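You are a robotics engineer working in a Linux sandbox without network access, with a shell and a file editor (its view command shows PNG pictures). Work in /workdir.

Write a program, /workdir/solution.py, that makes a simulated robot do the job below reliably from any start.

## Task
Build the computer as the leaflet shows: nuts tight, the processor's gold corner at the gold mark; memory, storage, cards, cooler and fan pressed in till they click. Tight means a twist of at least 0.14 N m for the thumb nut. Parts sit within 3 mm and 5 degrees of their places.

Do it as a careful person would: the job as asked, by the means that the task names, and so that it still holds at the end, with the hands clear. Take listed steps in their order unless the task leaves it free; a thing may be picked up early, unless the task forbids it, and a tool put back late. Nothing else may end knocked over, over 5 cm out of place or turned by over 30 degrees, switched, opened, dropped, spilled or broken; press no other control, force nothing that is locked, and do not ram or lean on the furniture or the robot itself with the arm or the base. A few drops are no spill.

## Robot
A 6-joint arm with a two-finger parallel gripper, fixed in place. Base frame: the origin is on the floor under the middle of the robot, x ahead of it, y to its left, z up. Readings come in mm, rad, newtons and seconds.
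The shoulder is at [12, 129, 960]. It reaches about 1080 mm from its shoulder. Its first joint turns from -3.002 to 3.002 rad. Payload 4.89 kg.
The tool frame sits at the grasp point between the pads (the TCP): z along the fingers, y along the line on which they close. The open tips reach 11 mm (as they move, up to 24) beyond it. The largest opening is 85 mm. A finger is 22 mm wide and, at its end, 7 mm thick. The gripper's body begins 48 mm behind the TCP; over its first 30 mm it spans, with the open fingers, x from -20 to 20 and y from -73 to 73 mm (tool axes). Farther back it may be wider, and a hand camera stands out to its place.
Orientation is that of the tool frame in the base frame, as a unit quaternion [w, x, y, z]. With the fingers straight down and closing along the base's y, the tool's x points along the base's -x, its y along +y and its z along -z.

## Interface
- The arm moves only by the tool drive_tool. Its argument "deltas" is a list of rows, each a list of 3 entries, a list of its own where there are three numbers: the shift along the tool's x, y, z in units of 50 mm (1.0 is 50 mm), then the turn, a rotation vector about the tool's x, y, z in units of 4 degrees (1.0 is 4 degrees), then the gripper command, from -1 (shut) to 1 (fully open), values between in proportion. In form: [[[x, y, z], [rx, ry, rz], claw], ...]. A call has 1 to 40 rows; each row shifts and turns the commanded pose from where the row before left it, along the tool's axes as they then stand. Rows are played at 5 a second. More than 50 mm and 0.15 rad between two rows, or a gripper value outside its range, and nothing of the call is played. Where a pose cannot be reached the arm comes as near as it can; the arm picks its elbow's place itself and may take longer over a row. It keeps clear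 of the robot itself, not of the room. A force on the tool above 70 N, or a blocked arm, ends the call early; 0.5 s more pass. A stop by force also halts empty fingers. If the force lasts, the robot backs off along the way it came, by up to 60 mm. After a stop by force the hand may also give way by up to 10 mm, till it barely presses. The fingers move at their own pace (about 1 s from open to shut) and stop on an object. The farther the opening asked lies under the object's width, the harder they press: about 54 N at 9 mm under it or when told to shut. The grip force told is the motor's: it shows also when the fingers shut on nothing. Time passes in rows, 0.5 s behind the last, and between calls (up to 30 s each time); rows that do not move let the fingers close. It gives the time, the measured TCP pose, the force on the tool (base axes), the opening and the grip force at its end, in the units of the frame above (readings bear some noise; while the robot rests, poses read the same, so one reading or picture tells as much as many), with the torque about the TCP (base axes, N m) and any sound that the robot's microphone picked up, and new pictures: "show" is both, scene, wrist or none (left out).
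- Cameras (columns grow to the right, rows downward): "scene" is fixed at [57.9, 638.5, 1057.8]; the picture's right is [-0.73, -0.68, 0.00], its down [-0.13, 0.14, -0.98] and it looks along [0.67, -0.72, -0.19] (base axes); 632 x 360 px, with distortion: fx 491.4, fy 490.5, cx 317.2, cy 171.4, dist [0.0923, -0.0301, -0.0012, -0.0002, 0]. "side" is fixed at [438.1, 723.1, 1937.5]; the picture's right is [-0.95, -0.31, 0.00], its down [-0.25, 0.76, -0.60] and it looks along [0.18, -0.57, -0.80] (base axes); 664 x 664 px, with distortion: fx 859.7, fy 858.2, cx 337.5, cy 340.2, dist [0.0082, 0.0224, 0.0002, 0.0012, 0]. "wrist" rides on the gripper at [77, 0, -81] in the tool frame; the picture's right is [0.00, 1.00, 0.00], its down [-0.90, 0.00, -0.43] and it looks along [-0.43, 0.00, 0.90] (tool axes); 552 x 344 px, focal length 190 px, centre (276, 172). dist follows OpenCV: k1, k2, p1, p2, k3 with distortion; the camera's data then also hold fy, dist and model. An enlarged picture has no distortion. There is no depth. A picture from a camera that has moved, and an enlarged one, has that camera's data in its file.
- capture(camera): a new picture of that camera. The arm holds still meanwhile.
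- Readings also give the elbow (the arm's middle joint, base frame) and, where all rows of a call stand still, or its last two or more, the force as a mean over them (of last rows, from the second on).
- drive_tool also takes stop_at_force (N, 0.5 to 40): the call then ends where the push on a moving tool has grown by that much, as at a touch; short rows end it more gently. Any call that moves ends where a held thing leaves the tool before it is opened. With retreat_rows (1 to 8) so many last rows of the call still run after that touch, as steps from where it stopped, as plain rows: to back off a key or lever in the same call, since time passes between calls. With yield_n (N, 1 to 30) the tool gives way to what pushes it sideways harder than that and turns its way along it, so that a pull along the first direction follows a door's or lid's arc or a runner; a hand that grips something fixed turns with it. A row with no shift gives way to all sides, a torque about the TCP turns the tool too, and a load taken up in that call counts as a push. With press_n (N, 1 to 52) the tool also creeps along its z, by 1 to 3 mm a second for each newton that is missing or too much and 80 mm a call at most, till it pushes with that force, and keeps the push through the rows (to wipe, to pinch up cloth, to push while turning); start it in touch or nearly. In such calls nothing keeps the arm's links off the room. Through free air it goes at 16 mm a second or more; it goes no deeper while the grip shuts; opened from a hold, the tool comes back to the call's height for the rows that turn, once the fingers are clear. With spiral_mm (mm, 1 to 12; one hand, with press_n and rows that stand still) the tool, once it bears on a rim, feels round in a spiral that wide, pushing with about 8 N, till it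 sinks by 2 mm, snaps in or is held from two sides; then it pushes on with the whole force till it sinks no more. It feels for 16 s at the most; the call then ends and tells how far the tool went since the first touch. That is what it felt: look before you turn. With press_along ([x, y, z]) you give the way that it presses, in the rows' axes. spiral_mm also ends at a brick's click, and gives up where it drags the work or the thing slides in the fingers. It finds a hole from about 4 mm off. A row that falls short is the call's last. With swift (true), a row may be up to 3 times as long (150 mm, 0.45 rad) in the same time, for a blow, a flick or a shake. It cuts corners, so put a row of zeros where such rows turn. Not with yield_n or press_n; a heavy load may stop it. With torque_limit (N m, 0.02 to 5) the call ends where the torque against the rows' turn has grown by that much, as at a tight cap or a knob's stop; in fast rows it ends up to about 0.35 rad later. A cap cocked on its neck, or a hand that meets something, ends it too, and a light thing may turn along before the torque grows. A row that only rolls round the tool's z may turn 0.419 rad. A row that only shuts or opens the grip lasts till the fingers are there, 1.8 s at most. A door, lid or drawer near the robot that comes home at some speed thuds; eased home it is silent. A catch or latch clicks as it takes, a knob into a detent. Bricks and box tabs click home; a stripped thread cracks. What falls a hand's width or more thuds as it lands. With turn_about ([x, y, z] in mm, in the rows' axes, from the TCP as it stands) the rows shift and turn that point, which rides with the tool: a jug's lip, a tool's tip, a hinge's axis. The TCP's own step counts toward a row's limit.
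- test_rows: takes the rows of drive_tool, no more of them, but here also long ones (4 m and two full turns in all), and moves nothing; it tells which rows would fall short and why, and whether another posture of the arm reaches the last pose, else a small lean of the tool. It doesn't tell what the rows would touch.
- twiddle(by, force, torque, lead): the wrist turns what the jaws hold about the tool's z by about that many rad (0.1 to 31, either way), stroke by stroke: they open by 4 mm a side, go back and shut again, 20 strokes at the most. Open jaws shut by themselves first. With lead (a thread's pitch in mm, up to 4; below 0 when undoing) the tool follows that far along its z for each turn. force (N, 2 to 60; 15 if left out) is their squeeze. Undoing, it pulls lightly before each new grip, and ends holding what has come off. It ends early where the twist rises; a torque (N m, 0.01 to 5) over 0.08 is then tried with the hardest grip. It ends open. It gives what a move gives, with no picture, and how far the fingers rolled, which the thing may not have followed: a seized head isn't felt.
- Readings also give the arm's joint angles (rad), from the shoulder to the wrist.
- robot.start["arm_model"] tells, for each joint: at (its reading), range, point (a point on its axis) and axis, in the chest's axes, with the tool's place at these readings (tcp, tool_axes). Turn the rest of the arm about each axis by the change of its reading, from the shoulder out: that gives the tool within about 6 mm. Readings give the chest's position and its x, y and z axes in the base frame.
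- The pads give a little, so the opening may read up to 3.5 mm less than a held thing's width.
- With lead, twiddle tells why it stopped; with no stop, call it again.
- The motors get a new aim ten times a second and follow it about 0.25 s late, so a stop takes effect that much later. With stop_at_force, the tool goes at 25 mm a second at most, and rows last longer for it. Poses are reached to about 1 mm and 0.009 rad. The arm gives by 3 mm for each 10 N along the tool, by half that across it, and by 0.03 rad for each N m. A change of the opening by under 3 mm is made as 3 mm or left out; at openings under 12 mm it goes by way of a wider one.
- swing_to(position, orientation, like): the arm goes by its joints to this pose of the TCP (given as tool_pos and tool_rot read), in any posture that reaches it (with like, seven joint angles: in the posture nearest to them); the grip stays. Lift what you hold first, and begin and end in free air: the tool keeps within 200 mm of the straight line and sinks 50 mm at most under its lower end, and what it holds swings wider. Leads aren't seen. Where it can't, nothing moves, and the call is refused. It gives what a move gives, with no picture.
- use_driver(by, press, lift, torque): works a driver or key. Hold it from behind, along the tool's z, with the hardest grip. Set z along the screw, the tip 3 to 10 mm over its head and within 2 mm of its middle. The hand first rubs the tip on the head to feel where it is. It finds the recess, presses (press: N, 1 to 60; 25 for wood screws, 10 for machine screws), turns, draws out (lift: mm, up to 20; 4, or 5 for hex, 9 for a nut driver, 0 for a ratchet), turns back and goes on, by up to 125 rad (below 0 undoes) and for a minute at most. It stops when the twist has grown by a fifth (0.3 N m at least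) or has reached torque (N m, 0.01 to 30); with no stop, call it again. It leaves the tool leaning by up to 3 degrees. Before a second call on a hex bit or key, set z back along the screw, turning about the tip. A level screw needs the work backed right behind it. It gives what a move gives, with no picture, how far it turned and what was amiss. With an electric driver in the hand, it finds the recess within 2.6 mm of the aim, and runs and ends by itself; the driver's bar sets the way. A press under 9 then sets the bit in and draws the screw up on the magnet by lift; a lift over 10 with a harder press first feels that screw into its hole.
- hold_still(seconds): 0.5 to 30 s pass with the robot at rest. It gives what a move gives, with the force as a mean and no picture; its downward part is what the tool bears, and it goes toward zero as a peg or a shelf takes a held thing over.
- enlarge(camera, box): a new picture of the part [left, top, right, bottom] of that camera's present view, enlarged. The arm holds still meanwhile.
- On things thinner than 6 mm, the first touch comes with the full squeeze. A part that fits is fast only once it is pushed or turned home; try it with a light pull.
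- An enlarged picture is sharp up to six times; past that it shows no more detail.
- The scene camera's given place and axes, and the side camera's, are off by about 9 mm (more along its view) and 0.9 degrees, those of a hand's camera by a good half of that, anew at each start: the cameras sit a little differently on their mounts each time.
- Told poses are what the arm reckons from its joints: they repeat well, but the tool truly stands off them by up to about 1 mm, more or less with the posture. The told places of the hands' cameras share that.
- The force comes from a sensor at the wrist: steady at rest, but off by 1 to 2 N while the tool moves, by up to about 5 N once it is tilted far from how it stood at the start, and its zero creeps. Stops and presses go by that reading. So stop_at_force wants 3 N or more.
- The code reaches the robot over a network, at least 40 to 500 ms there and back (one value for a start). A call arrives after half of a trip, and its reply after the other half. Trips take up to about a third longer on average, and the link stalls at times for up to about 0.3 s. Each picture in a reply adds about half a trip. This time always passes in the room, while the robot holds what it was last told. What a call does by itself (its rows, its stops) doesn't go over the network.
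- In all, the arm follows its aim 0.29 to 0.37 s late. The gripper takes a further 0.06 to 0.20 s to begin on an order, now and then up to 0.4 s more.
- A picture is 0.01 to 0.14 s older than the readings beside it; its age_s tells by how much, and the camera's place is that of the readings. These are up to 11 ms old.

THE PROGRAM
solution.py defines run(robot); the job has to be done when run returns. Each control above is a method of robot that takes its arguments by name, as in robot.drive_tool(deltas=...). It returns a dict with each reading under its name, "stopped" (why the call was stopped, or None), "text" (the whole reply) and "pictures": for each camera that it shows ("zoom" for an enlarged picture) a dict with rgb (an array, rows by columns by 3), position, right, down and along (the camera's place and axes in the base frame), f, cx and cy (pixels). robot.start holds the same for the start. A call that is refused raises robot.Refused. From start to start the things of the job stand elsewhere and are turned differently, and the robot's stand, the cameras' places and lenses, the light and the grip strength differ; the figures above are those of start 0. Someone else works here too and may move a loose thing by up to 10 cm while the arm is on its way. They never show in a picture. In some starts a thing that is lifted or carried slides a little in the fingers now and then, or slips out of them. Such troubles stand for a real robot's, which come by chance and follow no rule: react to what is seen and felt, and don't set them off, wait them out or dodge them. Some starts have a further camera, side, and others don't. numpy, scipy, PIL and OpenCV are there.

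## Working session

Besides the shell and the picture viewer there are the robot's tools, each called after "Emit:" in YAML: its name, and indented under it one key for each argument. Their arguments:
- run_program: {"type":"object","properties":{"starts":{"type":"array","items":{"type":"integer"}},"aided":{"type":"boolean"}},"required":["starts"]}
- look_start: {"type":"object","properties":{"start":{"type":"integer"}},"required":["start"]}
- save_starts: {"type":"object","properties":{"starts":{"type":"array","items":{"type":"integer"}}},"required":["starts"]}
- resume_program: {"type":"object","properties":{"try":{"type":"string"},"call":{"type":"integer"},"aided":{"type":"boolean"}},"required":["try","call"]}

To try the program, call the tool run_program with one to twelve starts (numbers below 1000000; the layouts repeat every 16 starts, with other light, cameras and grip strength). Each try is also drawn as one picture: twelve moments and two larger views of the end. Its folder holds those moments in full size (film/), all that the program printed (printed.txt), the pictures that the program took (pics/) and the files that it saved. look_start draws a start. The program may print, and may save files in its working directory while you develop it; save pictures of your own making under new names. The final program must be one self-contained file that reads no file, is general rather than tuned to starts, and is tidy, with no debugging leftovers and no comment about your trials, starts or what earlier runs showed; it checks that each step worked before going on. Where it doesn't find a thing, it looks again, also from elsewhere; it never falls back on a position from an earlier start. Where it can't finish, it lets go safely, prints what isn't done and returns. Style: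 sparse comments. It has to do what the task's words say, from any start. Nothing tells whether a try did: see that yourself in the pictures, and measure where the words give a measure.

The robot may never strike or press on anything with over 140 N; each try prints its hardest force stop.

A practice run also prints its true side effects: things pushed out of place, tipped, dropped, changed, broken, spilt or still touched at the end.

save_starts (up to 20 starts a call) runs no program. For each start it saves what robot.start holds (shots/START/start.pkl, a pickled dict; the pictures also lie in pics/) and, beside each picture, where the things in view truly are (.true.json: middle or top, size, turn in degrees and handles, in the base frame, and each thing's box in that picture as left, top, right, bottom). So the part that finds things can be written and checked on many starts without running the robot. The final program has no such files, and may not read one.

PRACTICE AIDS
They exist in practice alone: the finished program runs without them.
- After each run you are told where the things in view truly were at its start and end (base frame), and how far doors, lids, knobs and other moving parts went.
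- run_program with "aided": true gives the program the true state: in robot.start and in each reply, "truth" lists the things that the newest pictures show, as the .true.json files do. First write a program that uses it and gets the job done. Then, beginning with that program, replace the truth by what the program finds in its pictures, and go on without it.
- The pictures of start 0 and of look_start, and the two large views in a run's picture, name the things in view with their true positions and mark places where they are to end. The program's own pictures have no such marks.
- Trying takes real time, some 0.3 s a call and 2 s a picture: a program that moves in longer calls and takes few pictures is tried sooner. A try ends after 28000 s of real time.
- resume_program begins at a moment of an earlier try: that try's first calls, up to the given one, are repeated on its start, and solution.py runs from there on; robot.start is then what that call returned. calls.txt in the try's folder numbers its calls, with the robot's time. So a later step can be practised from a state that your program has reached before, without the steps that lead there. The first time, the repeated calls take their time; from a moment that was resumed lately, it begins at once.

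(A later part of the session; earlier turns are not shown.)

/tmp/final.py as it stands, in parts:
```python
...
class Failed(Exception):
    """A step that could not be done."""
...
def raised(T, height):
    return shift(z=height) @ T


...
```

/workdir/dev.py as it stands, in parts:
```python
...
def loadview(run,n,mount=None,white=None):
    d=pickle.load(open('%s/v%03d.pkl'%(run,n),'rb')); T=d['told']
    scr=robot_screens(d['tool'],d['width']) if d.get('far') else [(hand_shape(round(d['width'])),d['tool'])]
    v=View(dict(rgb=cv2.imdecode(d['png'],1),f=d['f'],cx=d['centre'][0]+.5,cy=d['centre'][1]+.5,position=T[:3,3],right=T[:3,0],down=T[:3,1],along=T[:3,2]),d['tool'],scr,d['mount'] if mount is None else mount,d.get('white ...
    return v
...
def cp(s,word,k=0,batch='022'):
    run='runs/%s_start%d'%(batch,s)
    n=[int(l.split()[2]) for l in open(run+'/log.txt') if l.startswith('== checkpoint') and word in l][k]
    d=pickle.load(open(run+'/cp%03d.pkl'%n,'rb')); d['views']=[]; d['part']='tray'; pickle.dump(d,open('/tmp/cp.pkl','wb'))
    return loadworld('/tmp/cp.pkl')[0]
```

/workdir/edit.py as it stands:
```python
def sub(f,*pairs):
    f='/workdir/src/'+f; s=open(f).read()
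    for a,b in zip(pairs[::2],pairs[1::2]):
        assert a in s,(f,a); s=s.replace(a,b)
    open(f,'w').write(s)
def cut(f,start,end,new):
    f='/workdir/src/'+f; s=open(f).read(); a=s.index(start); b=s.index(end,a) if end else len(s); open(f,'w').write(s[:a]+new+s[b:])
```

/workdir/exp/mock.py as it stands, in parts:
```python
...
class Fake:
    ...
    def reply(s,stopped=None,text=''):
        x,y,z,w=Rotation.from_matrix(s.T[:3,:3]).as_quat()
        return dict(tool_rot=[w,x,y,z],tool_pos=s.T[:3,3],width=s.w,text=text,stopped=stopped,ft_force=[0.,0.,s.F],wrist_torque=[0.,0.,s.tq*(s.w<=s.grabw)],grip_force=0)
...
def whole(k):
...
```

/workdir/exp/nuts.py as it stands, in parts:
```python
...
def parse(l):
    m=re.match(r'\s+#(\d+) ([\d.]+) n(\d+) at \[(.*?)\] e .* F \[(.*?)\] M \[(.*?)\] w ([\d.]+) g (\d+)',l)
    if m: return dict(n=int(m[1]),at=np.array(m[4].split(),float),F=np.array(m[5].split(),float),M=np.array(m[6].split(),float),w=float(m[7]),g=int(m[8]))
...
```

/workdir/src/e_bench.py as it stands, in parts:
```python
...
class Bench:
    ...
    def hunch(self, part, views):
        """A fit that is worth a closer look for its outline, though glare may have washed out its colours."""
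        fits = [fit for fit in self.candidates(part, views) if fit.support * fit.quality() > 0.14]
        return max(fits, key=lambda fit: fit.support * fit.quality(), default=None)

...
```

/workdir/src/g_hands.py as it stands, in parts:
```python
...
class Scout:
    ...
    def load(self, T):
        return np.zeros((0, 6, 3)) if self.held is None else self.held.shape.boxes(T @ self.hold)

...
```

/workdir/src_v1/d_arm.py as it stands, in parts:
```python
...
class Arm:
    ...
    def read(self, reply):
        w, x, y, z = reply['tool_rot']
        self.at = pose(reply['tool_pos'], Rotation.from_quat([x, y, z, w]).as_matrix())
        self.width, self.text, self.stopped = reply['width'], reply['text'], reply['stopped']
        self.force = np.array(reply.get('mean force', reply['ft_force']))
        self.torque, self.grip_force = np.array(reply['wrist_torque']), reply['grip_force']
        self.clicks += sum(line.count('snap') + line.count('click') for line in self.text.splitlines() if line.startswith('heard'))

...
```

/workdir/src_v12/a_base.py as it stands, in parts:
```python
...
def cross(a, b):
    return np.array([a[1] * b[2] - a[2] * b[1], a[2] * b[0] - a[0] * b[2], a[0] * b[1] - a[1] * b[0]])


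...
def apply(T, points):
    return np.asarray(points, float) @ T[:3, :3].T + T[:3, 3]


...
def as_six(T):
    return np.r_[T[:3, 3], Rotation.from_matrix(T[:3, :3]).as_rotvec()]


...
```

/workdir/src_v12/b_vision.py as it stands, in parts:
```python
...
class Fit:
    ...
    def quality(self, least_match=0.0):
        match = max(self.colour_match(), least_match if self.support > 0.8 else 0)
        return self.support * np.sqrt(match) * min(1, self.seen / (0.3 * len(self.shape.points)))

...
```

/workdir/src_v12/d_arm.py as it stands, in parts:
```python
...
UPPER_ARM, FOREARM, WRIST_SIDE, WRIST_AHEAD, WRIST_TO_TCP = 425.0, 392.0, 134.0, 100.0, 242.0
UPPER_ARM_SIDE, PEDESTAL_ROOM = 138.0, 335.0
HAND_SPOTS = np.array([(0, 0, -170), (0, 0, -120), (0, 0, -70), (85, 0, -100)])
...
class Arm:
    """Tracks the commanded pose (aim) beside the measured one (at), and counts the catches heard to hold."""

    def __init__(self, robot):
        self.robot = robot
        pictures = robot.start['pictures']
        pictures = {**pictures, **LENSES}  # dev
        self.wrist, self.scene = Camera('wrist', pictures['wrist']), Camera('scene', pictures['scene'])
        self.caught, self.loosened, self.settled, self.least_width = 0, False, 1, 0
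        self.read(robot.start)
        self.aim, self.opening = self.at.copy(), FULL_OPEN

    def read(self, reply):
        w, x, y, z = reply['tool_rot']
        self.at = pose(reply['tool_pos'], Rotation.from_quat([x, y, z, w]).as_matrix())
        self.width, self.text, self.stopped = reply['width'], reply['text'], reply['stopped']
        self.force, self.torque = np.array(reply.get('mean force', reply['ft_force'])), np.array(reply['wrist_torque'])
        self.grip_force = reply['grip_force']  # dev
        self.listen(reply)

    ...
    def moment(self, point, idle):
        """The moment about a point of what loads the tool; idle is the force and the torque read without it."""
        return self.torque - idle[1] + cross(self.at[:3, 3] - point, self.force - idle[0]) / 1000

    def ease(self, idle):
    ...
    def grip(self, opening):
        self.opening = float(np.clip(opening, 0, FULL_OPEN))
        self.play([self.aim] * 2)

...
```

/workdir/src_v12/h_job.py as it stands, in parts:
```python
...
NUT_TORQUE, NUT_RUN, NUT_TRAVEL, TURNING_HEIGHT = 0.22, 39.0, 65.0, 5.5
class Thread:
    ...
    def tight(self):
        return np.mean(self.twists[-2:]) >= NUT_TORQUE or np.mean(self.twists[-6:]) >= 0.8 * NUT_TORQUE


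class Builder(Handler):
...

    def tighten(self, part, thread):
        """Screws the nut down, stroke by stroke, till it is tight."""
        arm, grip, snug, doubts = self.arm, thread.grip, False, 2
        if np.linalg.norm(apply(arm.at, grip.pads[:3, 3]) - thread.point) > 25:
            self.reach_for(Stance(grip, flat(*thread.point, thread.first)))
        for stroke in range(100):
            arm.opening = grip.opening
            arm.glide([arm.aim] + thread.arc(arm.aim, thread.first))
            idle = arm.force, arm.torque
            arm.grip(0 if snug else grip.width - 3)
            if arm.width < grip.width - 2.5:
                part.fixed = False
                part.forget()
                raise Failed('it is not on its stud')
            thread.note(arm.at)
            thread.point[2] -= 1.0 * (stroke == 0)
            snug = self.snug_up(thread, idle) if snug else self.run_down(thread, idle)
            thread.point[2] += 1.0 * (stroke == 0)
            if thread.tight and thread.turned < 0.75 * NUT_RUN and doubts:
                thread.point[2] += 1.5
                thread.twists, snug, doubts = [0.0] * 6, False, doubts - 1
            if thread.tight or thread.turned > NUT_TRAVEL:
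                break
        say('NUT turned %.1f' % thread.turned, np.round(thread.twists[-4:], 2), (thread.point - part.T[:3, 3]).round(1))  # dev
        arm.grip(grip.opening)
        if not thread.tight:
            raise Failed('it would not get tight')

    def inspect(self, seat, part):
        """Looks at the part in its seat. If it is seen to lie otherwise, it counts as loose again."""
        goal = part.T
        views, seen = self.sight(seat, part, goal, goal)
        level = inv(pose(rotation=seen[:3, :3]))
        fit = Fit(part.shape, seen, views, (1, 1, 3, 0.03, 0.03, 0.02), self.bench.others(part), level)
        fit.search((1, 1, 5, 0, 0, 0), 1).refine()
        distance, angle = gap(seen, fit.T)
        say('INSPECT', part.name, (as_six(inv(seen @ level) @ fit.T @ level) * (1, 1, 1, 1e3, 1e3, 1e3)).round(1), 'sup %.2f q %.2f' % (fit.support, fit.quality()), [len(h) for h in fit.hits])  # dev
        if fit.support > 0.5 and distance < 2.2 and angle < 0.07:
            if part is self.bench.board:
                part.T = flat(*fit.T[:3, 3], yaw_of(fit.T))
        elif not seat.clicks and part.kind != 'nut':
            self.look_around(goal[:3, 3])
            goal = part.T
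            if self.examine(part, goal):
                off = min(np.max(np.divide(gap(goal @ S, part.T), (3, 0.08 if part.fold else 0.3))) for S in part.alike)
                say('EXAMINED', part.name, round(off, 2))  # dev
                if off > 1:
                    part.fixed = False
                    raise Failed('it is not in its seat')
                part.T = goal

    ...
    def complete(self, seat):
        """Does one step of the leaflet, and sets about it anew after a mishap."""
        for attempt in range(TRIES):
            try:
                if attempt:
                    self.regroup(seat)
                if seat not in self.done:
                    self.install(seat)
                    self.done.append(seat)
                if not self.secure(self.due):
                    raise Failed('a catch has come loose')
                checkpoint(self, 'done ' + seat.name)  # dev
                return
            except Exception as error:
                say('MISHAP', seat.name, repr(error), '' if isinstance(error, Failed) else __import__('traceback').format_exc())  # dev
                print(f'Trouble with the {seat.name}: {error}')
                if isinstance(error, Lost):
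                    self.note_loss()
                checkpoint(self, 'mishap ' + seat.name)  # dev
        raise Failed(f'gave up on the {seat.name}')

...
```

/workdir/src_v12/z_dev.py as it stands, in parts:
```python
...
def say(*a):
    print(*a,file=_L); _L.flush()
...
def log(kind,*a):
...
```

```bash
cd /workdir; for r in 033_start292 033_start290 032_start278 031_start262 033_start273; do echo "== $r"; awk '/START nut 3/,/START storage/' runs/$r/log.txt | grep "^STROKE\|^twist\|^snug\|^NUT\|INSPECT" | awk '/^twist/{printf "[%s@%s] ",$2,$4; next} /^snug/{printf "%s ",$2; next} {print "\n" $0}' | cut -c1-900; done
```

```text
== 033_start292

STROKE 5.4 ([0, 0, 13], [0.0, 0.0, -1.0], 'y')
[0.03@1.6] [0.02@3.2] [0.03@5.4] [0.02@10.8] [0.01@16.2] [0.01@21.6] [0.03@27.0] [-0.02@32.4] [0.20@37.8] 0.17 0.21 0.23 0.30 
NUT turned 38.3 [0.17 0.21 0.23 0.3 ] [-0.3  0.1  5.5]

INSPECT nut 3 [  0.1   0.2   0.6 -21.4 -15.4  -0. ] sup 0.98 q 0.73 [135, 138]

STROKE 5.4 ([0, 0, 13], [0.0, 0.0, -1.0], 'y')
[0.04@1.6] [0.03@3.2] [0.01@5.4] [0.02@10.8] [-0.04@16.2] [0.02@21.6] [0.03@27.0] [0.02@32.4] [0.11@37.8] 0.17 0.28 
NUT turned 38.1 [0.   0.   0.17 0.28] [-0.2 -0.   5.5]

INSPECT nut 4 [  1.1  -0.5   3.2 -27.3 -16.5   3.9] sup 0.97 q 0.75 [135, 137]
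== 033_start290

STROKE 2.4 ([0, 0, 15], [0.4, 0.0, -0.9], 'y')
[-0.00@1.6] [-0.01@2.4] [-0.02@4.0] [0.00@4.8] [-0.01@5.1] [0.00@7.2] [0.03@9.6] [0.01@12.0] [-0.02@14.4] [-0.06@16.8] [-0.01@19.2] [-0.02@21.6] [0.01@24.0] [-0.03@26.4] [0.01@26.4] [0.00@28.8] [-0.01@31.2] [-0.02@33.6] [-0.02@36.0] [0.06@38.4] [0.09@40.8] 0.15 0.16 0.14 0.09 0.30 0.39 
NUT turned 41.5 [0.14 0.09 0.3  0.39] [-0.6 -0.5  5.5]

INSPECT nut 3 [  0.3   0.1   0.6 -15.1 -16.   -0.8] sup 0.97 q 0.90 [136, 137]

STROKE 5.4 ([0, 0, 13], [0.0, 0.0, -1.0], 'y')
[-0.01@1.6] [-0.01@3.2] [-0.01@5.4] [-0.01@10.8] [-0.01@16.2] [-0.03@21.6] [0.01@27.0] [0.05@32.4] [0.04@37.8] [0.11@43.2] 0.23 0.30 
NUT turned 43.4 [0.   0.   0.23 0.3 ] [-0.1 -0.2  5.5]

INSPECT nut 4 [  0.   -0.    2.1 -20.7 -13.7   1. ] sup 0.68 q 0.51 [135, 138]
== 032_start278

STROKE 2.0 ([0, 0, 15], [0.5, 0.0, -0.9], 'y')
[0.10@1.6] [0.12@2.0] 0.02 0.00 [0.12@4.2] 0.01 0.01 [0.18@6.5] -0.02 0.01 [0.09@8.7] [0.12@10.7] 0.02 0.03 [0.11@13.0] 0.01 -0.02 [0.12@15.2] 0.01 0.01 [0.09@17.4] 0.07 0.04 [0.10@19.7] -0.00 -0.04 [0.09@21.9] -0.03 -0.00 [0.11@24.2] 0.02 0.05 [0.10@26.4] 0.02 -0.04 [0.13@28.6] 0.01 0.01 [0.11@30.9] 0.03 -0.02 [0.04@33.1] [0.12@35.1] -0.01 0.01 [0.10@37.4] 0.03 0.02 [0.12@39.6] 0.14 0.16 0.22 0.31 
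NUT turned 40.1 [0.14 0.16 0.22 0.31] [1.  1.3 5.5]

INSPECT nut 3 [-0.9  2.2  1.1 -7.5 -1.   0.7] sup 0.85 q 0.74 [136, 139]

STROKE 2.4 ([0, 0, 15], [0.5, 0.0, -0.9], 'y')
[-0.09@1.6] [0.00@2.4] [0.01@2.4] [-0.00@4.8] [-0.01@7.2] [-0.02@9.6] [0.02@9.6] [-0.01@12.0] [-0.01@14.4] [0.05@16.8] [0.02@19.2] [0.02@21.6] [-0.01@24.0] [-0.08@25.6] [0.02@26.4] [-0.04@28.0] [0.05@28.8] [0.04@28.8] [-0.01@31.2] [0.04@33.6] [0.03@36.0] [0.15@38.4] 0.17 0.21 0.23 0.30 
NUT turned 38.9 [0.17 0.21 0.23 0.3 ] [-1.9  2.4  5.5]

INSPECT nut 4 [ -1.4   1.1   1.3  -9.1 -16.8   1.5] sup 0.96 q 0.80 [137, 138]
== 031_start262

STROKE 2.0 ([0, 0, 15], [0.5, 0.0, -0.9], 'y')
[-0.01@1.6] [0.02@2.0] [0.03@3.6] [0.04@4.0] [-0.03@6.0] [-0.03@6.0] [-0.05@8.0] [0.02@10.0] [0.02@12.0] [0.02@14.0] [0.00@16.0] [0.04@18.0] [0.06@20.0] [0.01@22.1] [-0.03@24.1] [-0.00@26.1] [0.01@26.1] [0.01@28.1] [-0.00@30.1] [0.01@30.1] [0.04@32.1] [0.02@34.1] [0.01@36.1] [0.08@38.1] [0.09@40.1] 0.10 0.14 0.21 0.28 
NUT turned 40.5 [0.1  0.14 0.21 0.28] [-1.  -0.7  5.5]

INSPECT nut 3 [  0.5   0.2   0.4 -14.6 -12.8   1.2] sup 0.95 q 0.88 [137, 138]

STROKE 2.4 ([0, 0, 15], [0.5, 0.0, -0.9], 'y')
[0.02@1.6] [0.06@2.4] [0.02@4.0] [0.05@4.8] [0.03@7.2] [0.03@7.2] [0.04@9.6] [0.03@9.6] [0.03@11.2] [0.04@12.0] [0.01@14.4] [-0.03@14.6] [0.00@16.2] [0.04@16.8] [0.04@16.8] [0.06@19.2] [0.05@21.6] [0.05@24.0] [0.03@25.6] [-0.02@26.4] [-0.04@28.0] [-0.01@28.8] [-0.01@30.4] [0.01@31.2] [0.02@32.8] [0.01@33.6] [0.03@35.2] [0.03@36.0] [0.00@37.7] [-0.01@38.5] [-0.03@38.7] [0.07@40.8] 0.21 0.21 0.21 0.30 
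NUT turned 41.3 [0.21 0.21 0.21 0.3 ] [-4.4  3.5  5.5]

INSPECT nut 4 [-2.3 -1.7  2.8  4.1 -4.6 -1.8] sup 0.79 q 0.61 [137, 138]
== 033_start273

STROKE 5.6 ([0, 0, 13], [0.0, 0.0, -1.0], 'y')
[0.02@1.6] [0.02@3.2] [0.01@5.6] [0.03@11.2] [-0.01@16.8] [-0.03@22.4] [0.02@28.0] [0.03@33.6] [0.09@39.2] 0.20 0.27 
NUT turned 39.4 [0.   0.   0.2  0.27] [ 0.3 -0.4  5.5]

INSPECT nut 3 [  0.2   0.3   0.5 -13.9 -21.8  -1.6] sup 0.91 q 0.76 [136, 138]

STROKE 5.6 ([0, 0, 13], [0.0, 0.0, -1.0], 'y')
[0.02@1.6] [0.03@3.2] [0.01@4.8] [0.02@5.6] [0.03@11.2] [-0.00@16.8] [-0.03@22.4] [-0.02@28.0] [0.02@33.6] [0.06@39.2] 0.28 0.29 
NUT turned 39.5 [0.   0.   0.28 0.29] [-0.4  0.3  5.5]

INSPECT nut 4 [ -0.2  -0.2   1.8 -15.4 -20.6   1.7] sup 0.69 q 0.44 [135, 137]
```

```bash
cd /workdir; python3 - <<'E'
import pickle,glob,re,numpy as np
from exp.nuts import parse
np.set_printoptions(precision=3,suppress=True,linewidth=160)
# free-air readings right before wrist views (tool pose known from the view's file)
for run in ('033_start294','033_start290','033_start292','032_start278'):
    L=open('runs/%s/log.txt'%run).read().split('\n'); rows=[]
    for a,b in zip(L,L[1:]):
        p=parse(a)
        if p and b.startswith('  view') and p['g']<3:
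            T=pickle.load(open('runs/%s/v%03d.pkl'%(run,int(b.split()[1])),'rb'))['tool']; rows.append((T[:3,:3],p['F'],p['M'],p['n']))
    R=np.array([r[0] for r in rows]); F=np.array([r[1] for r in rows]); M=np.array([r[2] for r in rows])
    zxF=np.cross(R[:,:,2],F)
    A=np.concatenate([zxF[:,:,None],np.tile(np.eye(3),(len(R),1,1)),R],2).reshape(-1,7)
    x,*_=np.linalg.lstsq(A,M.ravel(),rcond=None); res=(M.ravel()-A@x).reshape(-1,3)
    print(run,len(R),'L',x[0].round(3),'base',x[1:4],'tool',x[4:],'raw sd',M.std(0),'res',res.std(0))
    A=np.concatenate([np.tile(np.eye(3),(len(R),1,1)),R,np.tile(np.eye(3),(len(R),1,1))*np.array([r[3] for r in rows])[:,None,None]/500],2).reshape(-1,9)
    x,*_=np.linalg.lstsq(A,F.ravel(),rcond=None); print('    F base',x[:3],'tool',x[3:6],'drift',x[6:],'res',(F.ravel()-A@x).reshape(-1,3).std(0))
E
```

```text
033_start294 96 L -0.158 base [-0.013  0.014  0.018] tool [-0.009  0.005  0.002] raw sd [0.115 0.114 0.056] res [0.036 0.027 0.017]
    F base [-1.211 -0.191  1.282] tool [-0.352  0.314  0.433] drift [ 0.1    0.035 -0.131] res [0.719 0.535 0.783]
033_start290 75 L -0.131 base [ 0.002  0.017 -0.013] tool [-0.011 -0.005 -0.007] raw sd [0.078 0.048 0.027] res [0.029 0.029 0.018]
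    F base [ 0.206  0.307 -1.408] tool [ 0.085 -0.08  -1.65 ] drift [-0.042 -0.393  0.102] res [0.367 0.349 0.361]
033_start292 95 L -0.114 base [-0.01  -0.012 -0.074] tool [-0.008  0.014 -0.074] raw sd [0.073 0.037 0.023] res [0.034 0.028 0.012]
    F base [-0.231  0.009  1.547] tool [0.049 0.053 1.903] drift [ 0.013 -0.214  0.097] res [0.209 0.367 0.346]
032_start278 74 L -0.146 base [-0.016  0.012  0.018] tool [-0.005 -0.001  0.007] raw sd [0.088 0.061 0.053] res [0.028 0.023 0.02 ]
    F base [-0.167  0.372 -0.309] tool [-0.065  0.129 -0.232] drift [ 0.415  0.202 -0.466] res [0.341 0.598 0.311]
```

```bash
cd /workdir; python3 - <<'E'
from edit import *
sub('d_arm.py','''UPPER_ARM_SIDE, PEDESTAL_ROOM = 138.0, 335.0''','''UPPER_ARM_SIDE, PEDESTAL_ROOM, SENSOR_TO_TCP = 138.0, 335.0, 160.0''',
'''        self.force, self.torque = np.array(reply.get('mean force', reply['ft_force'])), np.array(reply['wrist_torque'])
''','''        self.force = np.array(reply.get('mean force', reply['ft_force']))
        self.torque = reply['wrist_torque'] + cross(SENSOR_TO_TCP * self.at[:3, 2], self.force) / 1000
''',
'''        return self.torque - idle[1] + cross(self.at[:3, 3] - point, self.force - idle[0]) / 1000
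''','''        sensor = apply(self.at, (0, 0, -SENSOR_TO_TCP))
        return self.torque - idle[1] + cross(sensor - point, self.force - idle[0]) / 1000
''',
'''    """Tracks the commanded pose (aim) beside the measured one (at), and counts the catches heard to hold."""
''','''    """Tracks the commanded pose (aim) beside the measured one (at), and counts the catches heard to hold.
    The torque is kept about the sensor, where the error of the force doesn't enter it."""
''')
sub('h_job.py','''    def tighten(self, part, thread):''','''    def released_twist(self, thread):
        """Opens the jaws and returns the twist that this takes off the wrist."""
        loaded = self.arm.force, self.arm.torque
        self.arm.grip(thread.grip.opening)
        say('released %.2f' % -self.arm.moment(thread.point, loaded)[2])  # dev
        return -self.arm.moment(thread.point, loaded)[2]

    def tighten(self, part, thread):''',
'''            if thread.tight and thread.turned < 0.75 * NUT_RUN and doubts:
''','''            if thread.tight and self.released_twist(thread) < 0.8 * NUT_TORQUE:
                thread.twists = [0.0] * 6
            if thread.tight and thread.turned < 0.95 * NUT_RUN and doubts:
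''','''        arm.grip(grip.opening)
        if not thread.tight:
            raise''','''        if not thread.tight:
            arm.grip(grip.opening)
            raise''')
E
for r in 033_start283 033_start294 033_start281 033_start288 033_start290; do echo "== $r"; awk '/START storage/,0' runs/$r/log.txt | grep "heard\|^START\|^RESULT\|^PRESS\|^MISHAP\|^TOUCH\|^INSPECT" | sed 's/ e \[.*F \[/ F [/; s/ M \[.*\] w/ w/' | cut -c1-150 | awk '/START cooler/,/START drive/'; done
```

```text
== 033_start283
START cooler
TOUCH cooler height 1.9 
  #472 1149.2 n5 at [ 757.9 -135.4  878.3] F [-6.7  3.  46.2] w 40.0 g 59 {'press_n': 48.65} heard: snap
RESULT cooler astray 1.4 caught 1 height 0.2
INSPECT cooler [ 0.2  0.1  0.9 -0.8 -3.9  1.4] sup 0.69 q 0.62 [467, 553]
START fan
TOUCH fan height 35.4 
  #495 1216.8 n8 at [ 755.7 -173.8  897.5] F [2.9 1.  9.4] w 81.3 g 53 {'press_n': 12.4, 'spiral_mm': 3} the tool went since the first touch: [0.5, -0
RESULT fan astray 2.7 caught -1 height 30.1
TOUCH fan height 34.6 
RESULT fan astray 3.9 caught -1 height 25.7
TOUCH fan height 33.6 
  #517 1266.9 n8 at [ 758.5 -174.1  868.7] F [2.7 1.  6.8] w 80.7 g 51 {'press_n': 11.99, 'spiral_mm': 3} the tool went since the first touch: [2.5, -
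RESULT fan astray 1.8 caught 0 height -4.7
PRESS_ON fan ([0, 0, 50], [0.0, 0.0, -1.0], 'x') 0.07226846609706866
  #530 1294.4 n5 at [ 756.9 -168.4  907.5] F [-9.   5.7 50.5] w 0.0 g 50 {'press_n': 50.3} heard: snap
INSPECT fan [  0.   -1.2   0.3 -39.  -11.8   7.7] sup 0.85 q 0.60 [129, 142]
START network card
TOUCH network card height 7.5 
  #553 1339.2 n4 at [ 623.8 -114.3  830.5] F [-4.8  1.6 47.5] w 4.9 g 57 {'press_n': 50.59} heard: snap
RESULT network card astray 0.6 caught 1 height -0.8
INSPECT network card [  0.1   1.   -0.6   3.5 -13.6   4.9] sup 0.87 q 0.61 [526, 614]
START graphics card
TOUCH graphics card height 0.1 
  #577 1389.4 n5 at [ 658.9 -127.7  838.3] F [-7.1  4.3 47.6] w 15.7 g 60 {'press_n': 49.06} heard: snap
RESULT graphics card astray 1.1 caught 1 height -1.4
INSPECT graphics card [  1.2   1.1   0.6  -2.3 -19.5   1.1] sup 0.80 q 0.76 [674, 648]
START drive
== 033_start294
START cooler
TOUCH cooler height 2.6 
  #646 1374.4 n5 at [952.7 -34.  875.8] F [-10.2   1.6  43.1] w 40.0 g 67 {'press_n': 50.51} heard: snap
RESULT cooler astray 2.8 caught 1 height 0.6
INSPECT cooler [ 0.3 -0.2  0.7  0.5 -0.2 -1. ] sup 0.72 q 0.67 [493, 598]
START fan
MISHAP fan Lost('it slipped from the fingers') 
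TOUCH fan height 31.7 
  #727 1579.6 n4 at [953.9 -70.3 865.2] F [-12.7   1.7  33.8] w 79.9 g 66 {'press_n': 34.76} heard: snap
  #728 1581.8 n7 at [954.4 -69.8 865.2] F [ 1.7 -0.8 -0.1] w 79.9 g 65 {'press_n': 1.0} heard: pop
RESULT fan astray 1.3 caught 0 height -2.1
PRESS_ON fan ([0, 0, 50], [0.0, 0.1, -1.0], 'x') 0.067499029844626
PRESS_ON cooler ([0, 0, 115], [0.0, 0.1, -1.0], 'x') 0.05994382498823311
  #743 1610.6 n4 at [952.4 -33.9 903.4] F [-4.8  1.1 31.2] w 0.0 g 57 {'press_n': 35.64} heard: snap
INSPECT fan [ -0.    0.1   0.7 -25.3 -15.4   9.9] sup 0.84 q 0.72 [155, 146]
START network card
TOUCH network card height 6.9 
  #766 1655.9 n4 at [818.1  -8.6 819.9] F [-6.5  1.  51.4] w 62.2 g 64 {'press_n': 52.0} heard: snap
RESULT network card astray 1.8 caught 1 height -1.3
INSPECT network card [-0.1  0.2 -0.5 -4.3 20.3 -0.1] sup 0.88 q 0.76 [631, 573]
START graphics card
MISHAP graphics card Lost('it slipped from the fingers') 
TOUCH graphics card height 1.1 
RESULT graphics card astray 0.2 caught 0 height 1.1
PRESS_ON graphics card ([0, 0, 78], [0.0, 0.0, -1.0], 'x') 0.0410088317435425
  #848 1893.8 n4 at [862.6 -24.9 857.2] F [-10.9   2.9  51.2] w 0.0 g 56 {'press_n': 51.95} heard: snap
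INSPECT graphics card [  2.3   0.3   0.1   1.5 -19.    0.3] sup 0.80 q 0.79 [843, 772]
START drive
== 033_start281
START cooler
TOUCH cooler height 2.3 
  #462 987.5 n5 at [ 855.8 -134.1  878.1] F [-8.6  4.2 47.5] w 40.0 g 61 {'press_n': 49.63} heard: snap
RESULT cooler astray 1.6 caught 1 height 0.7
INSPECT cooler [-0.2  0.6  3.2  8.4  0.8 -5.6] sup 0.63 q 0.57 [479, 640]
START fan
TOUCH fan height 34.2 
  #483 1029.2 n8 at [ 855.3 -170.9  870.9] F [-0.6  1.6  1.9] w 80.0 g 61 {'press_n': 9.73, 'spiral_mm': 3} the tool went since the first touch: [-0.8
RESULT fan astray 1.6 caught 1 height 1.5
INSPECT fan [  0.4   0.4  -0.4 -12.4   5.6  30.5] sup 0.67 q 0.52 [293, 163]
START network card
TOUCH network card height 7.7 
  #510 1072.2 n4 at [ 721.4 -110.3  831.6] F [-8.4  3.8 51.3] w 4.9 g 59 {'press_n': 52.0} heard: snap
RESULT network card astray 0.8 caught 1 height -0.9
INSPECT network card [ -0.1   0.6  -0.2  -2.1 -32.    1.2] sup 0.89 q 0.66 [473, 643]
START graphics card
TOUCH graphics card height 6.1 
RESULT graphics card astray 3.0 caught 0 height 1.0
PRESS_ON graphics card ([0, 0, 78], [0.0, 0.0, -1.0], 'x') 0.07379364097518212
MISHAP graphics card Failed('it would not click') 
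TOUCH graphics card height 5.1 
RESULT graphics card astray 1.2 caught 0 height 1.8
PRESS_ON graphics card ([0, 0, 78], [0.0, 0.0, -1.0], 'x') 0.07379364097518212
  #588 1219.3 n5 at [ 765.9 -125.8  858.8] F [-7.2  1.8 32.5] w 0.0 g 53 {'press_n': 36.1} heard: snap
INSPECT graphics card [  1.5  -0.1  -0.   -5.3 -10.7  -2.8] sup 0.75 q 0.74 [844, 793]
START drive
== 033_start288
START cooler
TOUCH cooler height 11.2 
RESULT cooler astray 0.9 caught 0 height 1.5
PRESS_ON cooler ([0, 0, 115], [0.0, 0.0, -1.0], 'x') 0.042935645004728955
  #438 1111.7 n5 at [857.5 -35.5 904. ] F [-5.5  0.6 31.2] w 0.0 g 43 {'press_n': 34.45} heard: snap
INSPECT cooler [ 0.2 -0.4  0.3 -2.3  2.  -3.6] sup 0.71 q 0.63 [398, 600]
START fan
TOUCH fan height 33.3 
  #460 1161.4 n4 at [856.9 -71.7 868.8] F [-4.8  0.  34.1] w 79.9 g 52 {'press_n': 34.34} heard: snap
RESULT fan astray 2.7 caught 1 height 0.0
INSPECT fan [-0.2 -0.4 -0.2 -2.1 -5.5  1.2] sup 0.75 q 0.50 [299, 141]
START network card
TOUCH network card height 6.1 
  #483 1206.0 n4 at [723.6 -15.1 829.7] F [-3.5  1.6 28.1] w 4.8 g 50 {'press_n': 34.46} heard: snap
RESULT network card astray 0.2 caught 1 height -1.5
INSPECT network card [-0.4  1.2 -0.3  2.2 -1.4  4.4] sup 0.90 q 0.55 [477, 626]
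START graphics card
TOUCH graphics card height 1.0 
  #506 1251.7 n4 at [759.  -22.8 838.1] F [-8.7  3.5 31.4] w 15.6 g 53 {'press_n': 33.4} heard: snap
RESULT graphics card astray 0.8 caught 1 height -0.1
INSPECT graphics card [ 0.5  1.4  0.5 -0.6 -4.9 -1.5] sup 0.83 q 0.81 [675, 585]
START drive
== 033_start290
START cooler
TOUCH cooler height 2.4 
  #500 1115.9 n5 at [ 906.4 -135.   878.4] F [-4.2  1.3 26.7] w 39.9 g 51 {'press_n': 33.07} heard: snap
RESULT cooler astray 0.9 caught 1 height 0.9
INSPECT cooler [ 0.1 -0.1  0.8  0.8 -3.6  6.9] sup 0.75 q 0.68 [458, 612]
START fan
TOUCH fan height 0.7 
  #521 1152.3 n5 at [ 907.2 -170.2  868.1] F [-1.1  0.3 14.2] w 80.1 g 50 {'press_n': 19.97} heard: snap
RESULT fan astray 0.7 caught 1 height -0.5
INSPECT fan [  0.2   0.6   0.  -21.2  -8.1   5.4] sup 0.88 q 0.69 [120, 142]
START network card
TOUCH network card height 6.9 
  #550 1195.8 n4 at [ 772.7 -102.3  828.2] F [-5.5  4.7 49.6] w 4.8 g 48 {'press_n': 51.83} heard: snap
RESULT network card astray 0.5 caught 1 height -0.5
INSPECT network card [  0.2   0.4  -0.5   5.9 -32.5  -2.2] sup 0.90 q 0.64 [324, 616]
START graphics card
TOUCH graphics card height 4.2 
  #588 1282.7 n5 at [ 808.6 -132.4  839.4] F [-6.9  2.8 50.3] w 15.6 g 51 {'press_n': 50.99} heard: snap
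RESULT graphics card astray 2.5 caught 1 height -0.6
INSPECT graphics card [  1.7  -0.1   0.4  -1.4 -22.6  -0.6] sup 0.81 q 0.80 [581, 785]
START drive
```

```bash
cd /workdir; ls -l --time-style=full-iso runs/033_start*/film.png | awk '{print $7,$9}' | cut -c1-8,19-; timeout 400 python3 - <<'E'
import dev
from dev import *
run='runs/033_start287'
b=cp(287,'surveyed',0,'033'); d=pickle.load(open('/tmp/cp.pkl','rb')); m,w=d['cams']['wrist']['mount'],d['cams']['wrist']['white']
be=b.bench; part=be.parts['cooler']
L=open(run+'/log.txt').read().split('\n'); ns=[int(l.split()[1]) for l in L[140:380] if l.startswith('  view') and 'far' not in l and l.split()[3]=='400']; print(ns)
for k in range(0,len(ns)-7,8):
    views=[loadview(run,n,m,w) for n in ns[k:k+8]]
    t=time.time(); f=be.hunch(part,views); print(ns[k],f and (as_six(f.T),f.support,f.quality()),time.time()-t)
E
```

```text
00:00:00 runs/033_start273/film.png
00:00:00 runs/033_start275/film.png
00:00:00 runs/033_start277/film.png
00:00:00 runs/033_start281/film.png
00:00:00 runs/033_start282/film.png
00:00:00 runs/033_start283/film.png
00:00:00 runs/033_start286/film.png
00:00:00 runs/033_start287/film.png
00:00:00 runs/033_start288/film.png
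00:00:00 runs/033_start290/film.png
00:00:00 runs/033_start292/film.png
00:00:00 runs/033_start294/film.png
[28, 29, 31, 32, 34, 35, 37, 38, 40, 41, 43, 44, 46, 47, 49, 50, 78, 79, 81, 82, 84, 85, 87, 88]
28 (array([525.04, 360.66, 781.36,   1.56,  -0.19,  -0.12]), np.float64(0.763096236048431), np.float64(0.3569055835537504)) 4.193547964096069
40 (array([525.07, 360.65, 781.36,   1.56,  -0.19,  -0.12]), np.float64(0.7820950768985035), np.float64(0.4147685493056596)) 4.649010181427002
78 (array([525.04, 360.83, 781.36,   1.56,  -0.19,  -0.12]), np.float64(0.7960634212717905), np.float64(0.3146716966456241)) 4.4906165599823
```

```bash
cd /workdir; awk '/START graphics/,/START drive/' runs/032_start274/log.txt | grep -v "^  view\|cand\|^route\|^DRAW " | sed 's/ e \[.*F \[/ F [/' | cut -c1-170 | head -40; echo; awk '/START fan/,/START net/' runs/032_start279/log.txt | grep "TOUCH\|RESULT\|held\|MISHAP\|^base\|spiral" | sed 's/ e \[.*F \[/ F [/' | cut -c1-230 | head -40
```

```text
START graphics card
PLAN graphics card (([-25, -7, 59], [0.5, 0.0, -0.9], 'y'), 22, np.float64(11.9), ([5, -7, 59], [0.0, 0.0, -1.0], 'y')) 23.9 True
  #543 1194.6 n15 at [ 935.  -415.7  895.5] F [-1.4 -3.5 -2.3] M [ 0.24 -0.26  0.31] w 32.1 g 0  
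confirm graphics card [-1.03 -1.59 -0.5   0.   -0.   -0.  ] sup 0.71 q 0.54 838
  #545 1198.6 n15 at [ 954.4 -449.7  842.5] F [-1.1 -3.2 -2.5] M [ 0.19 -0.23  0.28] w 32.1 g 0 {'stop_at_force': 5} 
confirm graphics card [-0.77  2.93  2.04 -0.   -0.   -0.  ] sup 0.65 q 0.50 780
  #547 1201.1 n7 at [ 963.8 -461.1  821.1] F [-1.9 -3.1 -2.3] M [ 0.2  -0.31  0.33] w 32.1 g 0 {'stop_at_force': 5} 
  #548 1203.5 n2 at [ 962.7 -461.3  820.9] F [-4.  -2.2 -1.6] M [0.07 0.12 0.61] w 20.5 g 36  
  #549 1204.6 n2 at [ 963.  -461.3  821. ] F [-7.  -1.5 -0.6] M [0.13 0.23 0.6 ] w 20.5 g 36  
  #550 1205.7 n2 at [ 963.5 -461.2  821.1] F [-10.2  -1.4  -0.3] M [0.18 0.46 0.6 ] w 20.5 g 36  
  #551 1206.8 n2 at [ 963.9 -461.2  821.2] F [-12.   -2.8  -0.8] M [0.15 0.56 0.61] w 20.5 g 36  
  #552 1209.5 n9 at [ 964.1 -461.5  825.5] F [-9.9 -4.2 -7.2] M [0.13 0.39 0.53] w 20.0 g 35 {'stop_at_force': 12} 
  #553 1212.0 n6 at [ 967.1 -461.1  834.9] F [-1.6 -2.8 -3.9] M [ 0.23 -0.27  0.29] w 15.7 g 16 {'stop_at_force': 12} 
  #554 1213.5 n2 at [ 967.  -461.1  834.8] F [-1.5 -2.9 -4. ] M [ 0.23 -0.25  0.27] w 15.7 g 62  
DRAWN w 15.7
  #555 1215.3 n5 at [ 966.9 -461.2  855.3] F [-1.7 -3.  -4.6] M [ 0.2  -0.3   0.28] w 15.7 g 63  
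== checkpoint 555 taken graphics card cpu 87
  #556 1224.7 n40 at [ 803.   124.3 1042.7] F [-0.4 -2.5 -3.2] M [ 0.25 -0.01  0.07] w 15.7 g 63  
  #557 1228.0 n13 at [842.8 131.2 844.2] F [ 0.  -2.4 -3. ] M [0.27 0.   0.05] w 15.7 g 63  
held graphics card [-0.1 -0.  12.6 -3.6 11.1 -5.2] [-5.9 -0.4  1.3 -1.2 63.8 -0.4] sup 0.75 0.82 gain -0.19 q 0.41 0.07 [350] 
  #559 1229.8 n3 at [844.4 131.4 839.5] F [-0.4 -2.  -3.2] M [ 0.21 -0.06  0.08] w 15.7 g 62 {'stop_at_force': 5} 
  #560 1231.5 n9 at [844.3 131.  829.1] F [ 0.3 -2.1 -3.2] M [0.1  0.03 0.04] w 15.7 g 63 {'stop_at_force': 4} stopped in row 5: touch
SLIDE_GRIP ([5, -7, 59], [0.0, 0.0, -1.0], 'y') [-29.91  -0.07  36.33  -0.     0.52   0.  ]
  #561 1232.9 n2 at [844.2 131.2 829.1] F [-0.1 -1.5 -2.2] M [0.05 0.01 0.04] w 20.8 g 0  
  #562 1235.7 n7 at [844.3  87.5 812.5] F [0.  0.3 0.9] M [-0.03  0.02  0.03] w 20.8 g 0 {'stop_at_force': 5} 
  #563 1237.2 n2 at [844.4  87.5 812.5] F [0.2 0.3 0.8] M [-0.04  0.04  0.05] w 0.0 g 50  
  #564 1238.8 n2 at [844.4  87.5 812.5] F [0.3 0.3 0.7] M [-0.03  0.04  0.06] w 25.9 g 0  
MISHAP graphics card Failed('it fell over') 
== checkpoint 564 mishap graphics card cpu 87
  #565 1240.1 n3 at [844.4  87.5 862.2] F [0.2 0.3 0.8] M [-0.04  0.05  0.04] w 25.9 g 0  
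  #566 1247.5 n33 at [850.8  50.9 944.4] F [0.4 0.1 0.8] M [-0.01  0.1   0.05] w 85.3 g 0  
  #568 1252.2 n18 at [819.5  73.  944.4] F [ 0.6 -0.3  0.6] M [0.08 0.1  0.03] w 85.3 g 0  
  #570 1256.8 n18 at [846.5  99.7 944.4] F [-0.  -0.3  0.9] M [0.01 0.03 0.02] w 85.3 g 0  
evened graphics card [-0.02 -0.01  0.  ] 0.4 0.66 0.65
  #572 1282.2 n33 at [819.2  62.7 899.5] F [ 1.1 -0.4  0.9] M [0.04 0.14 0.05] w 85.3 g 0  
  #574 1286.8 n18 at [787.4  83.5 898.9] F [ 0.9 -0.   0.8] M [0.02 0.12 0.05] w 85.3 g 0  
  #576 1291.5 n18 at [814.  111.7 899.4] F [ 0.3 -0.4  0.7] M [0.07 0.06 0.02] w 85.3 g 0  
evened graphics card [-0.02 -0.    0.  ] 0.6 0.74 0.68
follow mainboard [ 0.56  0.16  0.   -0.    0.   -0.  ] sup 0.85 0.85 1742
follow rack [ 0.  0.  0.  0. -0. -0.] sup 0.00 0.00 0

base cooler [-0.2 -0.4  0.  -0.1  0.3 -1.1] sup 0.68 129
held fan [  1.    0.6   0.3 -10.    1.8   7.7] [ 0.9  0.5 -0.5 -6.2 63.   3.4] sup 0.48 0.48 gain -0.05 q 0.42 0.40 [309, 282] 
TOUCH fan height 37.7 
  #469 1059.5 n8 at [756.3 -74.6 901.9] F [0.5 2.2 6.9] M [-0.29  0.51  0.24] w 81.6 g 58 {'press_n': 10.8, 'spiral_mm': 3} the tool went since the first touch: [-1.5, -2.3, -4.0]
RESULT fan astray 1.5 caught -1 height 34.1
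base cooler [-0.2 -0.1  0.7 -0.   0.2 -0.2] sup 0.63 105
held fan [  1.2   0.7   0.8  -5.1 -17.8   0.7] [  7.6   0.2  -0.2 -35.6 363.6  41. ] sup 0.39 0.48 gain 0.08 q 0.30 0.36 [314, 280] SLID
TOUCH fan height 34.6 
  #480 1090.9 n8 at [758.4 -73.8 902.2] F [-0.4  3.   7. ] M [-0.48  0.36  0.25] w 81.3 g 54 {'press_n': 10.06, 'spiral_mm': 3} the tool went since the first touch: [0.1, 1.4, -0.5]
RESULT fan astray 1.7 caught -1 height 34.4
base cooler [-0.3  0.1  1.2  0.4 -0.5  5.4] sup 0.53 183
held fan [  1.2   0.7   0.2  -8.8 -29.    6.8] [  7.3   0.5  -0.1 -29.8 359.2  29.4] sup 0.46 0.57 gain 0.09 q 0.36 0.43 [300, 279] SLID
TOUCH fan height 34.1 
  #491 1122.3 n8 at [758.5 -76.7 901.3] F [0.2 3.  7.1] M [-0.23  0.08  0.13] w 80.8 g 54 {'press_n': 10.25, 'spiral_mm': 3} the tool went since the first touch: [-0.2, -2.2, -1.6]
RESULT fan astray 3.3 caught -1 height 33.4
base cooler [-0.1 -0.2  0.3  0.   0.7 -0.5] sup 0.60 183
held fan [  0.9   0.7  -0.1 -10.3 -34.9   8.4] [  6.7   0.1   0.5 -27.7 361.1  24.1] sup 0.49 0.57 gain 0.07 q 0.39 0.42 [315, 279] 
TOUCH fan height 35.0 
  #502 1153.8 n8 at [758.2 -73.9 901.7] F [0.1 3.2 7. ] M [-0.47  0.38  0.2 ] w 80.8 g 65 {'press_n': 10.29, 'spiral_mm': 3} the tool went since the first touch: [-0.3, 1.2, -0.9]
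RESULT fan astray 0.7 caught -1 height 34.8
MISHAP fan Failed('it would not go in') 
held fan [  1.4   0.8  -0.   -3.3 -38.8   5.8] [ 2.   0.7  2.3 -3.  76.4  3. ] sup 0.61 0.54 gain -0.11 q 0.39 0.35 [302] 
base cooler [-1.3 -0.5  0.9  0.8 -0.1  2. ] sup 0.75 480
held fan [0.5 0.3 2.9 3.7 2.2 2.2] [-0.3  0.1  3.9 -0.8 36.4  2.6] sup 0.64 0.64 gain 0.04 q 0.57 0.57 [263, 271] 
TOUCH fan height 4.4 
RESULT fan astray 0.6 caught 1 height 2.0
base cooler [-1.  -0.9  0.4  1.3 -0.4  1.8] sup 0.74 329
```

```bash
cd /workdir; python3 - <<'E'
from edit import *
sub('h_job.py','''    def released_twist(self, thread):
        """Opens the jaws and returns the twist that this takes off the wrist."""
        loaded = self.arm.force, self.arm.torque
        self.arm.grip(thread.grip.opening)
        say('released %.2f' % -self.arm.moment(thread.point, loaded)[2])  # dev
        return -self.arm.moment(thread.point, loaded)[2]
''','''    def release_twist(self, thread):
        """Opens the jaws and returns the twist that this takes off the wrist, which is free of the sensor's drift."""
        loaded = self.arm.force, self.arm.torque
        self.arm.grip(thread.grip.opening)
        return -self.arm.moment(thread.point, loaded)[2]
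''','''            if thread.tight and self.released_twist(thread) < 0.8 * NUT_TORQUE:
                thread.twists = [0.0] * 6
            if thread.tight and thread.turned < 0.95 * NUT_RUN and doubts:
                thread.point[2] += 1.5
                thread.twists, snug, doubts = [0.0] * 6, False, doubts - 1
            if thread.tight or thread.turned > NUT_TRAVEL:
                break
''','''            if thread.tight:
                twist, thread.twists = self.release_twist(thread), [0.0] * 6
                say('NUT turned %.1f released %.2f' % (thread.turned, twist), (thread.point - part.T[:3, 3]).round(1))  # dev
                if thread.turned < 0.95 * NUT_RUN and doubts:
                    thread.point[2] += 1.5
                    snug, doubts = False, doubts - 1
                elif twist > 0.75 * NUT_TORQUE:
                    print(f'{part.name}: {thread.turned / (2 * np.pi):.1f} turns, tight with {twist:.2f} N m')
                    return
            if thread.turned > NUT_TRAVEL:
                break
''')
cut('h_job.py',"        say('NUT turned %.1f' % thread.turned, np.round","    def inspect(","""        arm.grip(grip.opening)
        raise Failed('it would not get tight')

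""")
sub('h_job.py','''        """Screws the nut down, stroke by stroke, till it is tight."""''','''        """Screws the nut down, stroke by stroke, till it is tight. If it resists early, the fingertips may be
        rubbing on the board, and are raised."""''')
sub('h_job.py',"""print(f'Trouble with the {seat.name}: {error}')""","""print(f'{seat.name}: {error}')""","f'gave up on the {seat.name}'","f'gave up on {seat.name}'")
E
sed -n '/def release_twist/,/def inspect/p' src/h_job.py; python3 final.py /tmp/final.py; grep -n -i "start \|trial\|earlier run\|layout\|batch\|TODO\|debug" /tmp/final.py | grep '"""\|#' ; sed -n '/^def calibrate/,/^# ---/p;' /tmp/final.py | head -70
```

```text
    def release_twist(self, thread):
        """Opens the jaws and returns the twist that this takes off the wrist, which is free of the sensor's drift."""
        loaded = self.arm.force, self.arm.torque
        self.arm.grip(thread.grip.opening)
        return -self.arm.moment(thread.point, loaded)[2]

    def tighten(self, part, thread):
        """Screws the nut down, stroke by stroke, till it is tight. If it resists early, the fingertips may be
        rubbing on the board, and are raised."""
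        arm, grip, snug, doubts = self.arm, thread.grip, False, 2
        if np.linalg.norm(apply(arm.at, grip.pads[:3, 3]) - thread.point) > 25:
            self.reach_for(Stance(grip, flat(*thread.point, thread.first)))
        for stroke in range(100):
            arm.opening = grip.opening
            arm.glide([arm.aim] + thread.arc(arm.aim, thread.first))
            idle = arm.force, arm.torque
            arm.grip(0 if snug else grip.width - 3)
            if arm.width < grip.width - 2.5:
                part.fixed = False
                part.forget()
                raise Failed('it is not on its stud')
            thread.note(arm.at)
            thread.point[2] -= 1.0 * (stroke == 0)
            snug = self.snug_up(thread, idle) if snug else self.run_down(thread, idle)
            thread.point[2] += 1.0 * (stroke == 0)
            if thread.tight:
                twist, thread.twists = self.release_twist(thread), [0.0] * 6
                say('NUT turned %.1f released %.2f' % (thread.turned, twist), (thread.point - part.T[:3, 3]).round(1))  # dev
                if thread.turned < 0.95 * NUT_RUN and doubts:
                    thread.point[2] += 1.5
                    snug, doubts = False, doubts - 1
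                elif twist > 0.75 * NUT_TORQUE:
                    print(f'{part.name}: {thread.turned / (2 * np.pi):.1f} turns, tight with {twist:.2f} N m')
                    return
            if thread.turned > NUT_TRAVEL:
                break
        arm.grip(grip.opening)
        raise Failed('it would not get tight')

    def inspect(self, seat, part):
unused def run
unused const _
2676 lines
def calibrate(fit, mount):
    """Fits the pose and, in place, the mount that the views share. Each view first finds its edges alone."""
    alone = [Fit(fit.shape, fit.T, [view], (20, 20, 10, 0.02, 0.02, 0.03), fit.others) for view in fit.views]
    alone = [f.search((15, 15, 8, 0, 0, 0.015), 3).refine((2, 1, 0.5)) for f in alone]
    fit.marks = [mark for f in alone if f.support > 0.6 for mark in f.marks]
    slack = np.array([8, 8, 8, 0.02, 0.02, 0.02])
    for width in (20, 5, 2, 1, 0.5, 0.3):
        if width < 2:
            fit.measure(3 * width + 0.5)
        for _ in range(6):
            H, g = fit.equations(width)
            H[6:, 6:] += np.diag(slack ** -2)
            g[6:] -= as_six(mount) / slack ** 2
            step = np.linalg.solve(H, g)
            fit.move(step[:6])
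            mount[:] = mount @ nudge(step[6:])
    return fit


def register(view, shape, T, point, span, others):
    """Corrects, in place, the mount of a far view so that it shows the shape at T; False if it doesn't fit."""
    frame = inv(T) @ pose(point, view.camera[:3, :3])
    fit = Fit(shape, T, [view], (span, span, span / 2) + (span / 1500,) * 3, others, frame)
    if span > 10:
        fit.search((span, span, 0, 0, 0, 0.02), 3).refine((3, 2))
    fit.search((2, 2, 0, 0, 0, 0), 0.7).refine()
    fits = bool(fit.support > 0.6 and fit.seen > 40)
    if fits:
        view.mount[:] = inv(view.told) @ T @ inv(fit.T) @ view.camera
    return fits


# ---------------------------------------------------------------- the parts
```

```bash
cd /workdir; for ks in "6," "2,"; do (timeout 200 python3 - > /tmp/mm_$ks.txt 2>&1 <<F
from exp.mock import *
for k in ($ks): whole(k)
F
) & done; wait; cat /tmp/mm_6,.txt /tmp/mm_2,.txt | uniq | cut -c1-200 | head -30
```

```text
nut 1: 6.3 turns, tight with 0.43 N m
nut 2: 6.3 turns, tight with 0.43 N m
nut 3: 6.2 turns, tight with 0.33 N m
nut 4: 6.2 turns, tight with 0.26 N m
   route 125 0 -6.0 lows [41, 83, 125, 125, 111, 107, 107, 107, 107, 107, 81, 65, 65, 65, 77, 77, 60] insert storage module
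   SLIDE_GRIP ([5, -7, 59], [0.0, 0.0, -1.0], 'y') [-35.89  -0.    23.8   -0.     0.38   0.  ] take graphics card
   SLIDE_GRIP ([0, 0, 58], [0.0, 0.0, -1.0], 'y') [-33.2    0.    26.15  -0.     0.52   0.  ] take drive
   leans [('graphics card', ([-25, -7, 52], [0.4, 0.0, -0.9], 'y'), 26), ('drive', ([-30, 0, 58], [0.5, 0.0, -0.9], 'y'), 16)]
layout 6 time 1186 calls 463 cpu 56 worst (np.float64(0.2), 'take fan') ['cooler', 'fan', 'fan']
nut 1: 6.3 turns, tight with 0.43 N m
nut 2: 6.3 turns, tight with 0.43 N m
nut 3: 6.2 turns, tight with 0.26 N m
nut 4: 6.2 turns, tight with 0.36 N m
   SLIDE_GRIP ([5, -7, 59], [0.0, 0.0, -1.0], 'y') [-33.26   0.    28.9    0.     0.52  -0.  ] take graphics card
   SLIDE_GRIP ([0, 0, 58], [0.0, 0.0, -1.0], 'y') [-32.53   0.    30.86  -0.     0.66   0.  ] take drive
   leans [('graphics card', ([-25, -7, 59], [0.5, 0.0, -0.9], 'y'), 22), ('drive', ([-30, 0, 58], [0.6, 0.0, -0.8], 'y'), 12)]
layout 2 time 1019 calls 409 cpu 44 worst (np.float64(1.1), 'insert storage module') ['cooler']
```

```bash
cd /workdir; python3 final.py; cp solution.py final_v1.py; cp -r src src_v13; python3 -c "
import solution; print('imports ok')"
```

```text
unused def run
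unused const _
2676 lines
imports ok
```

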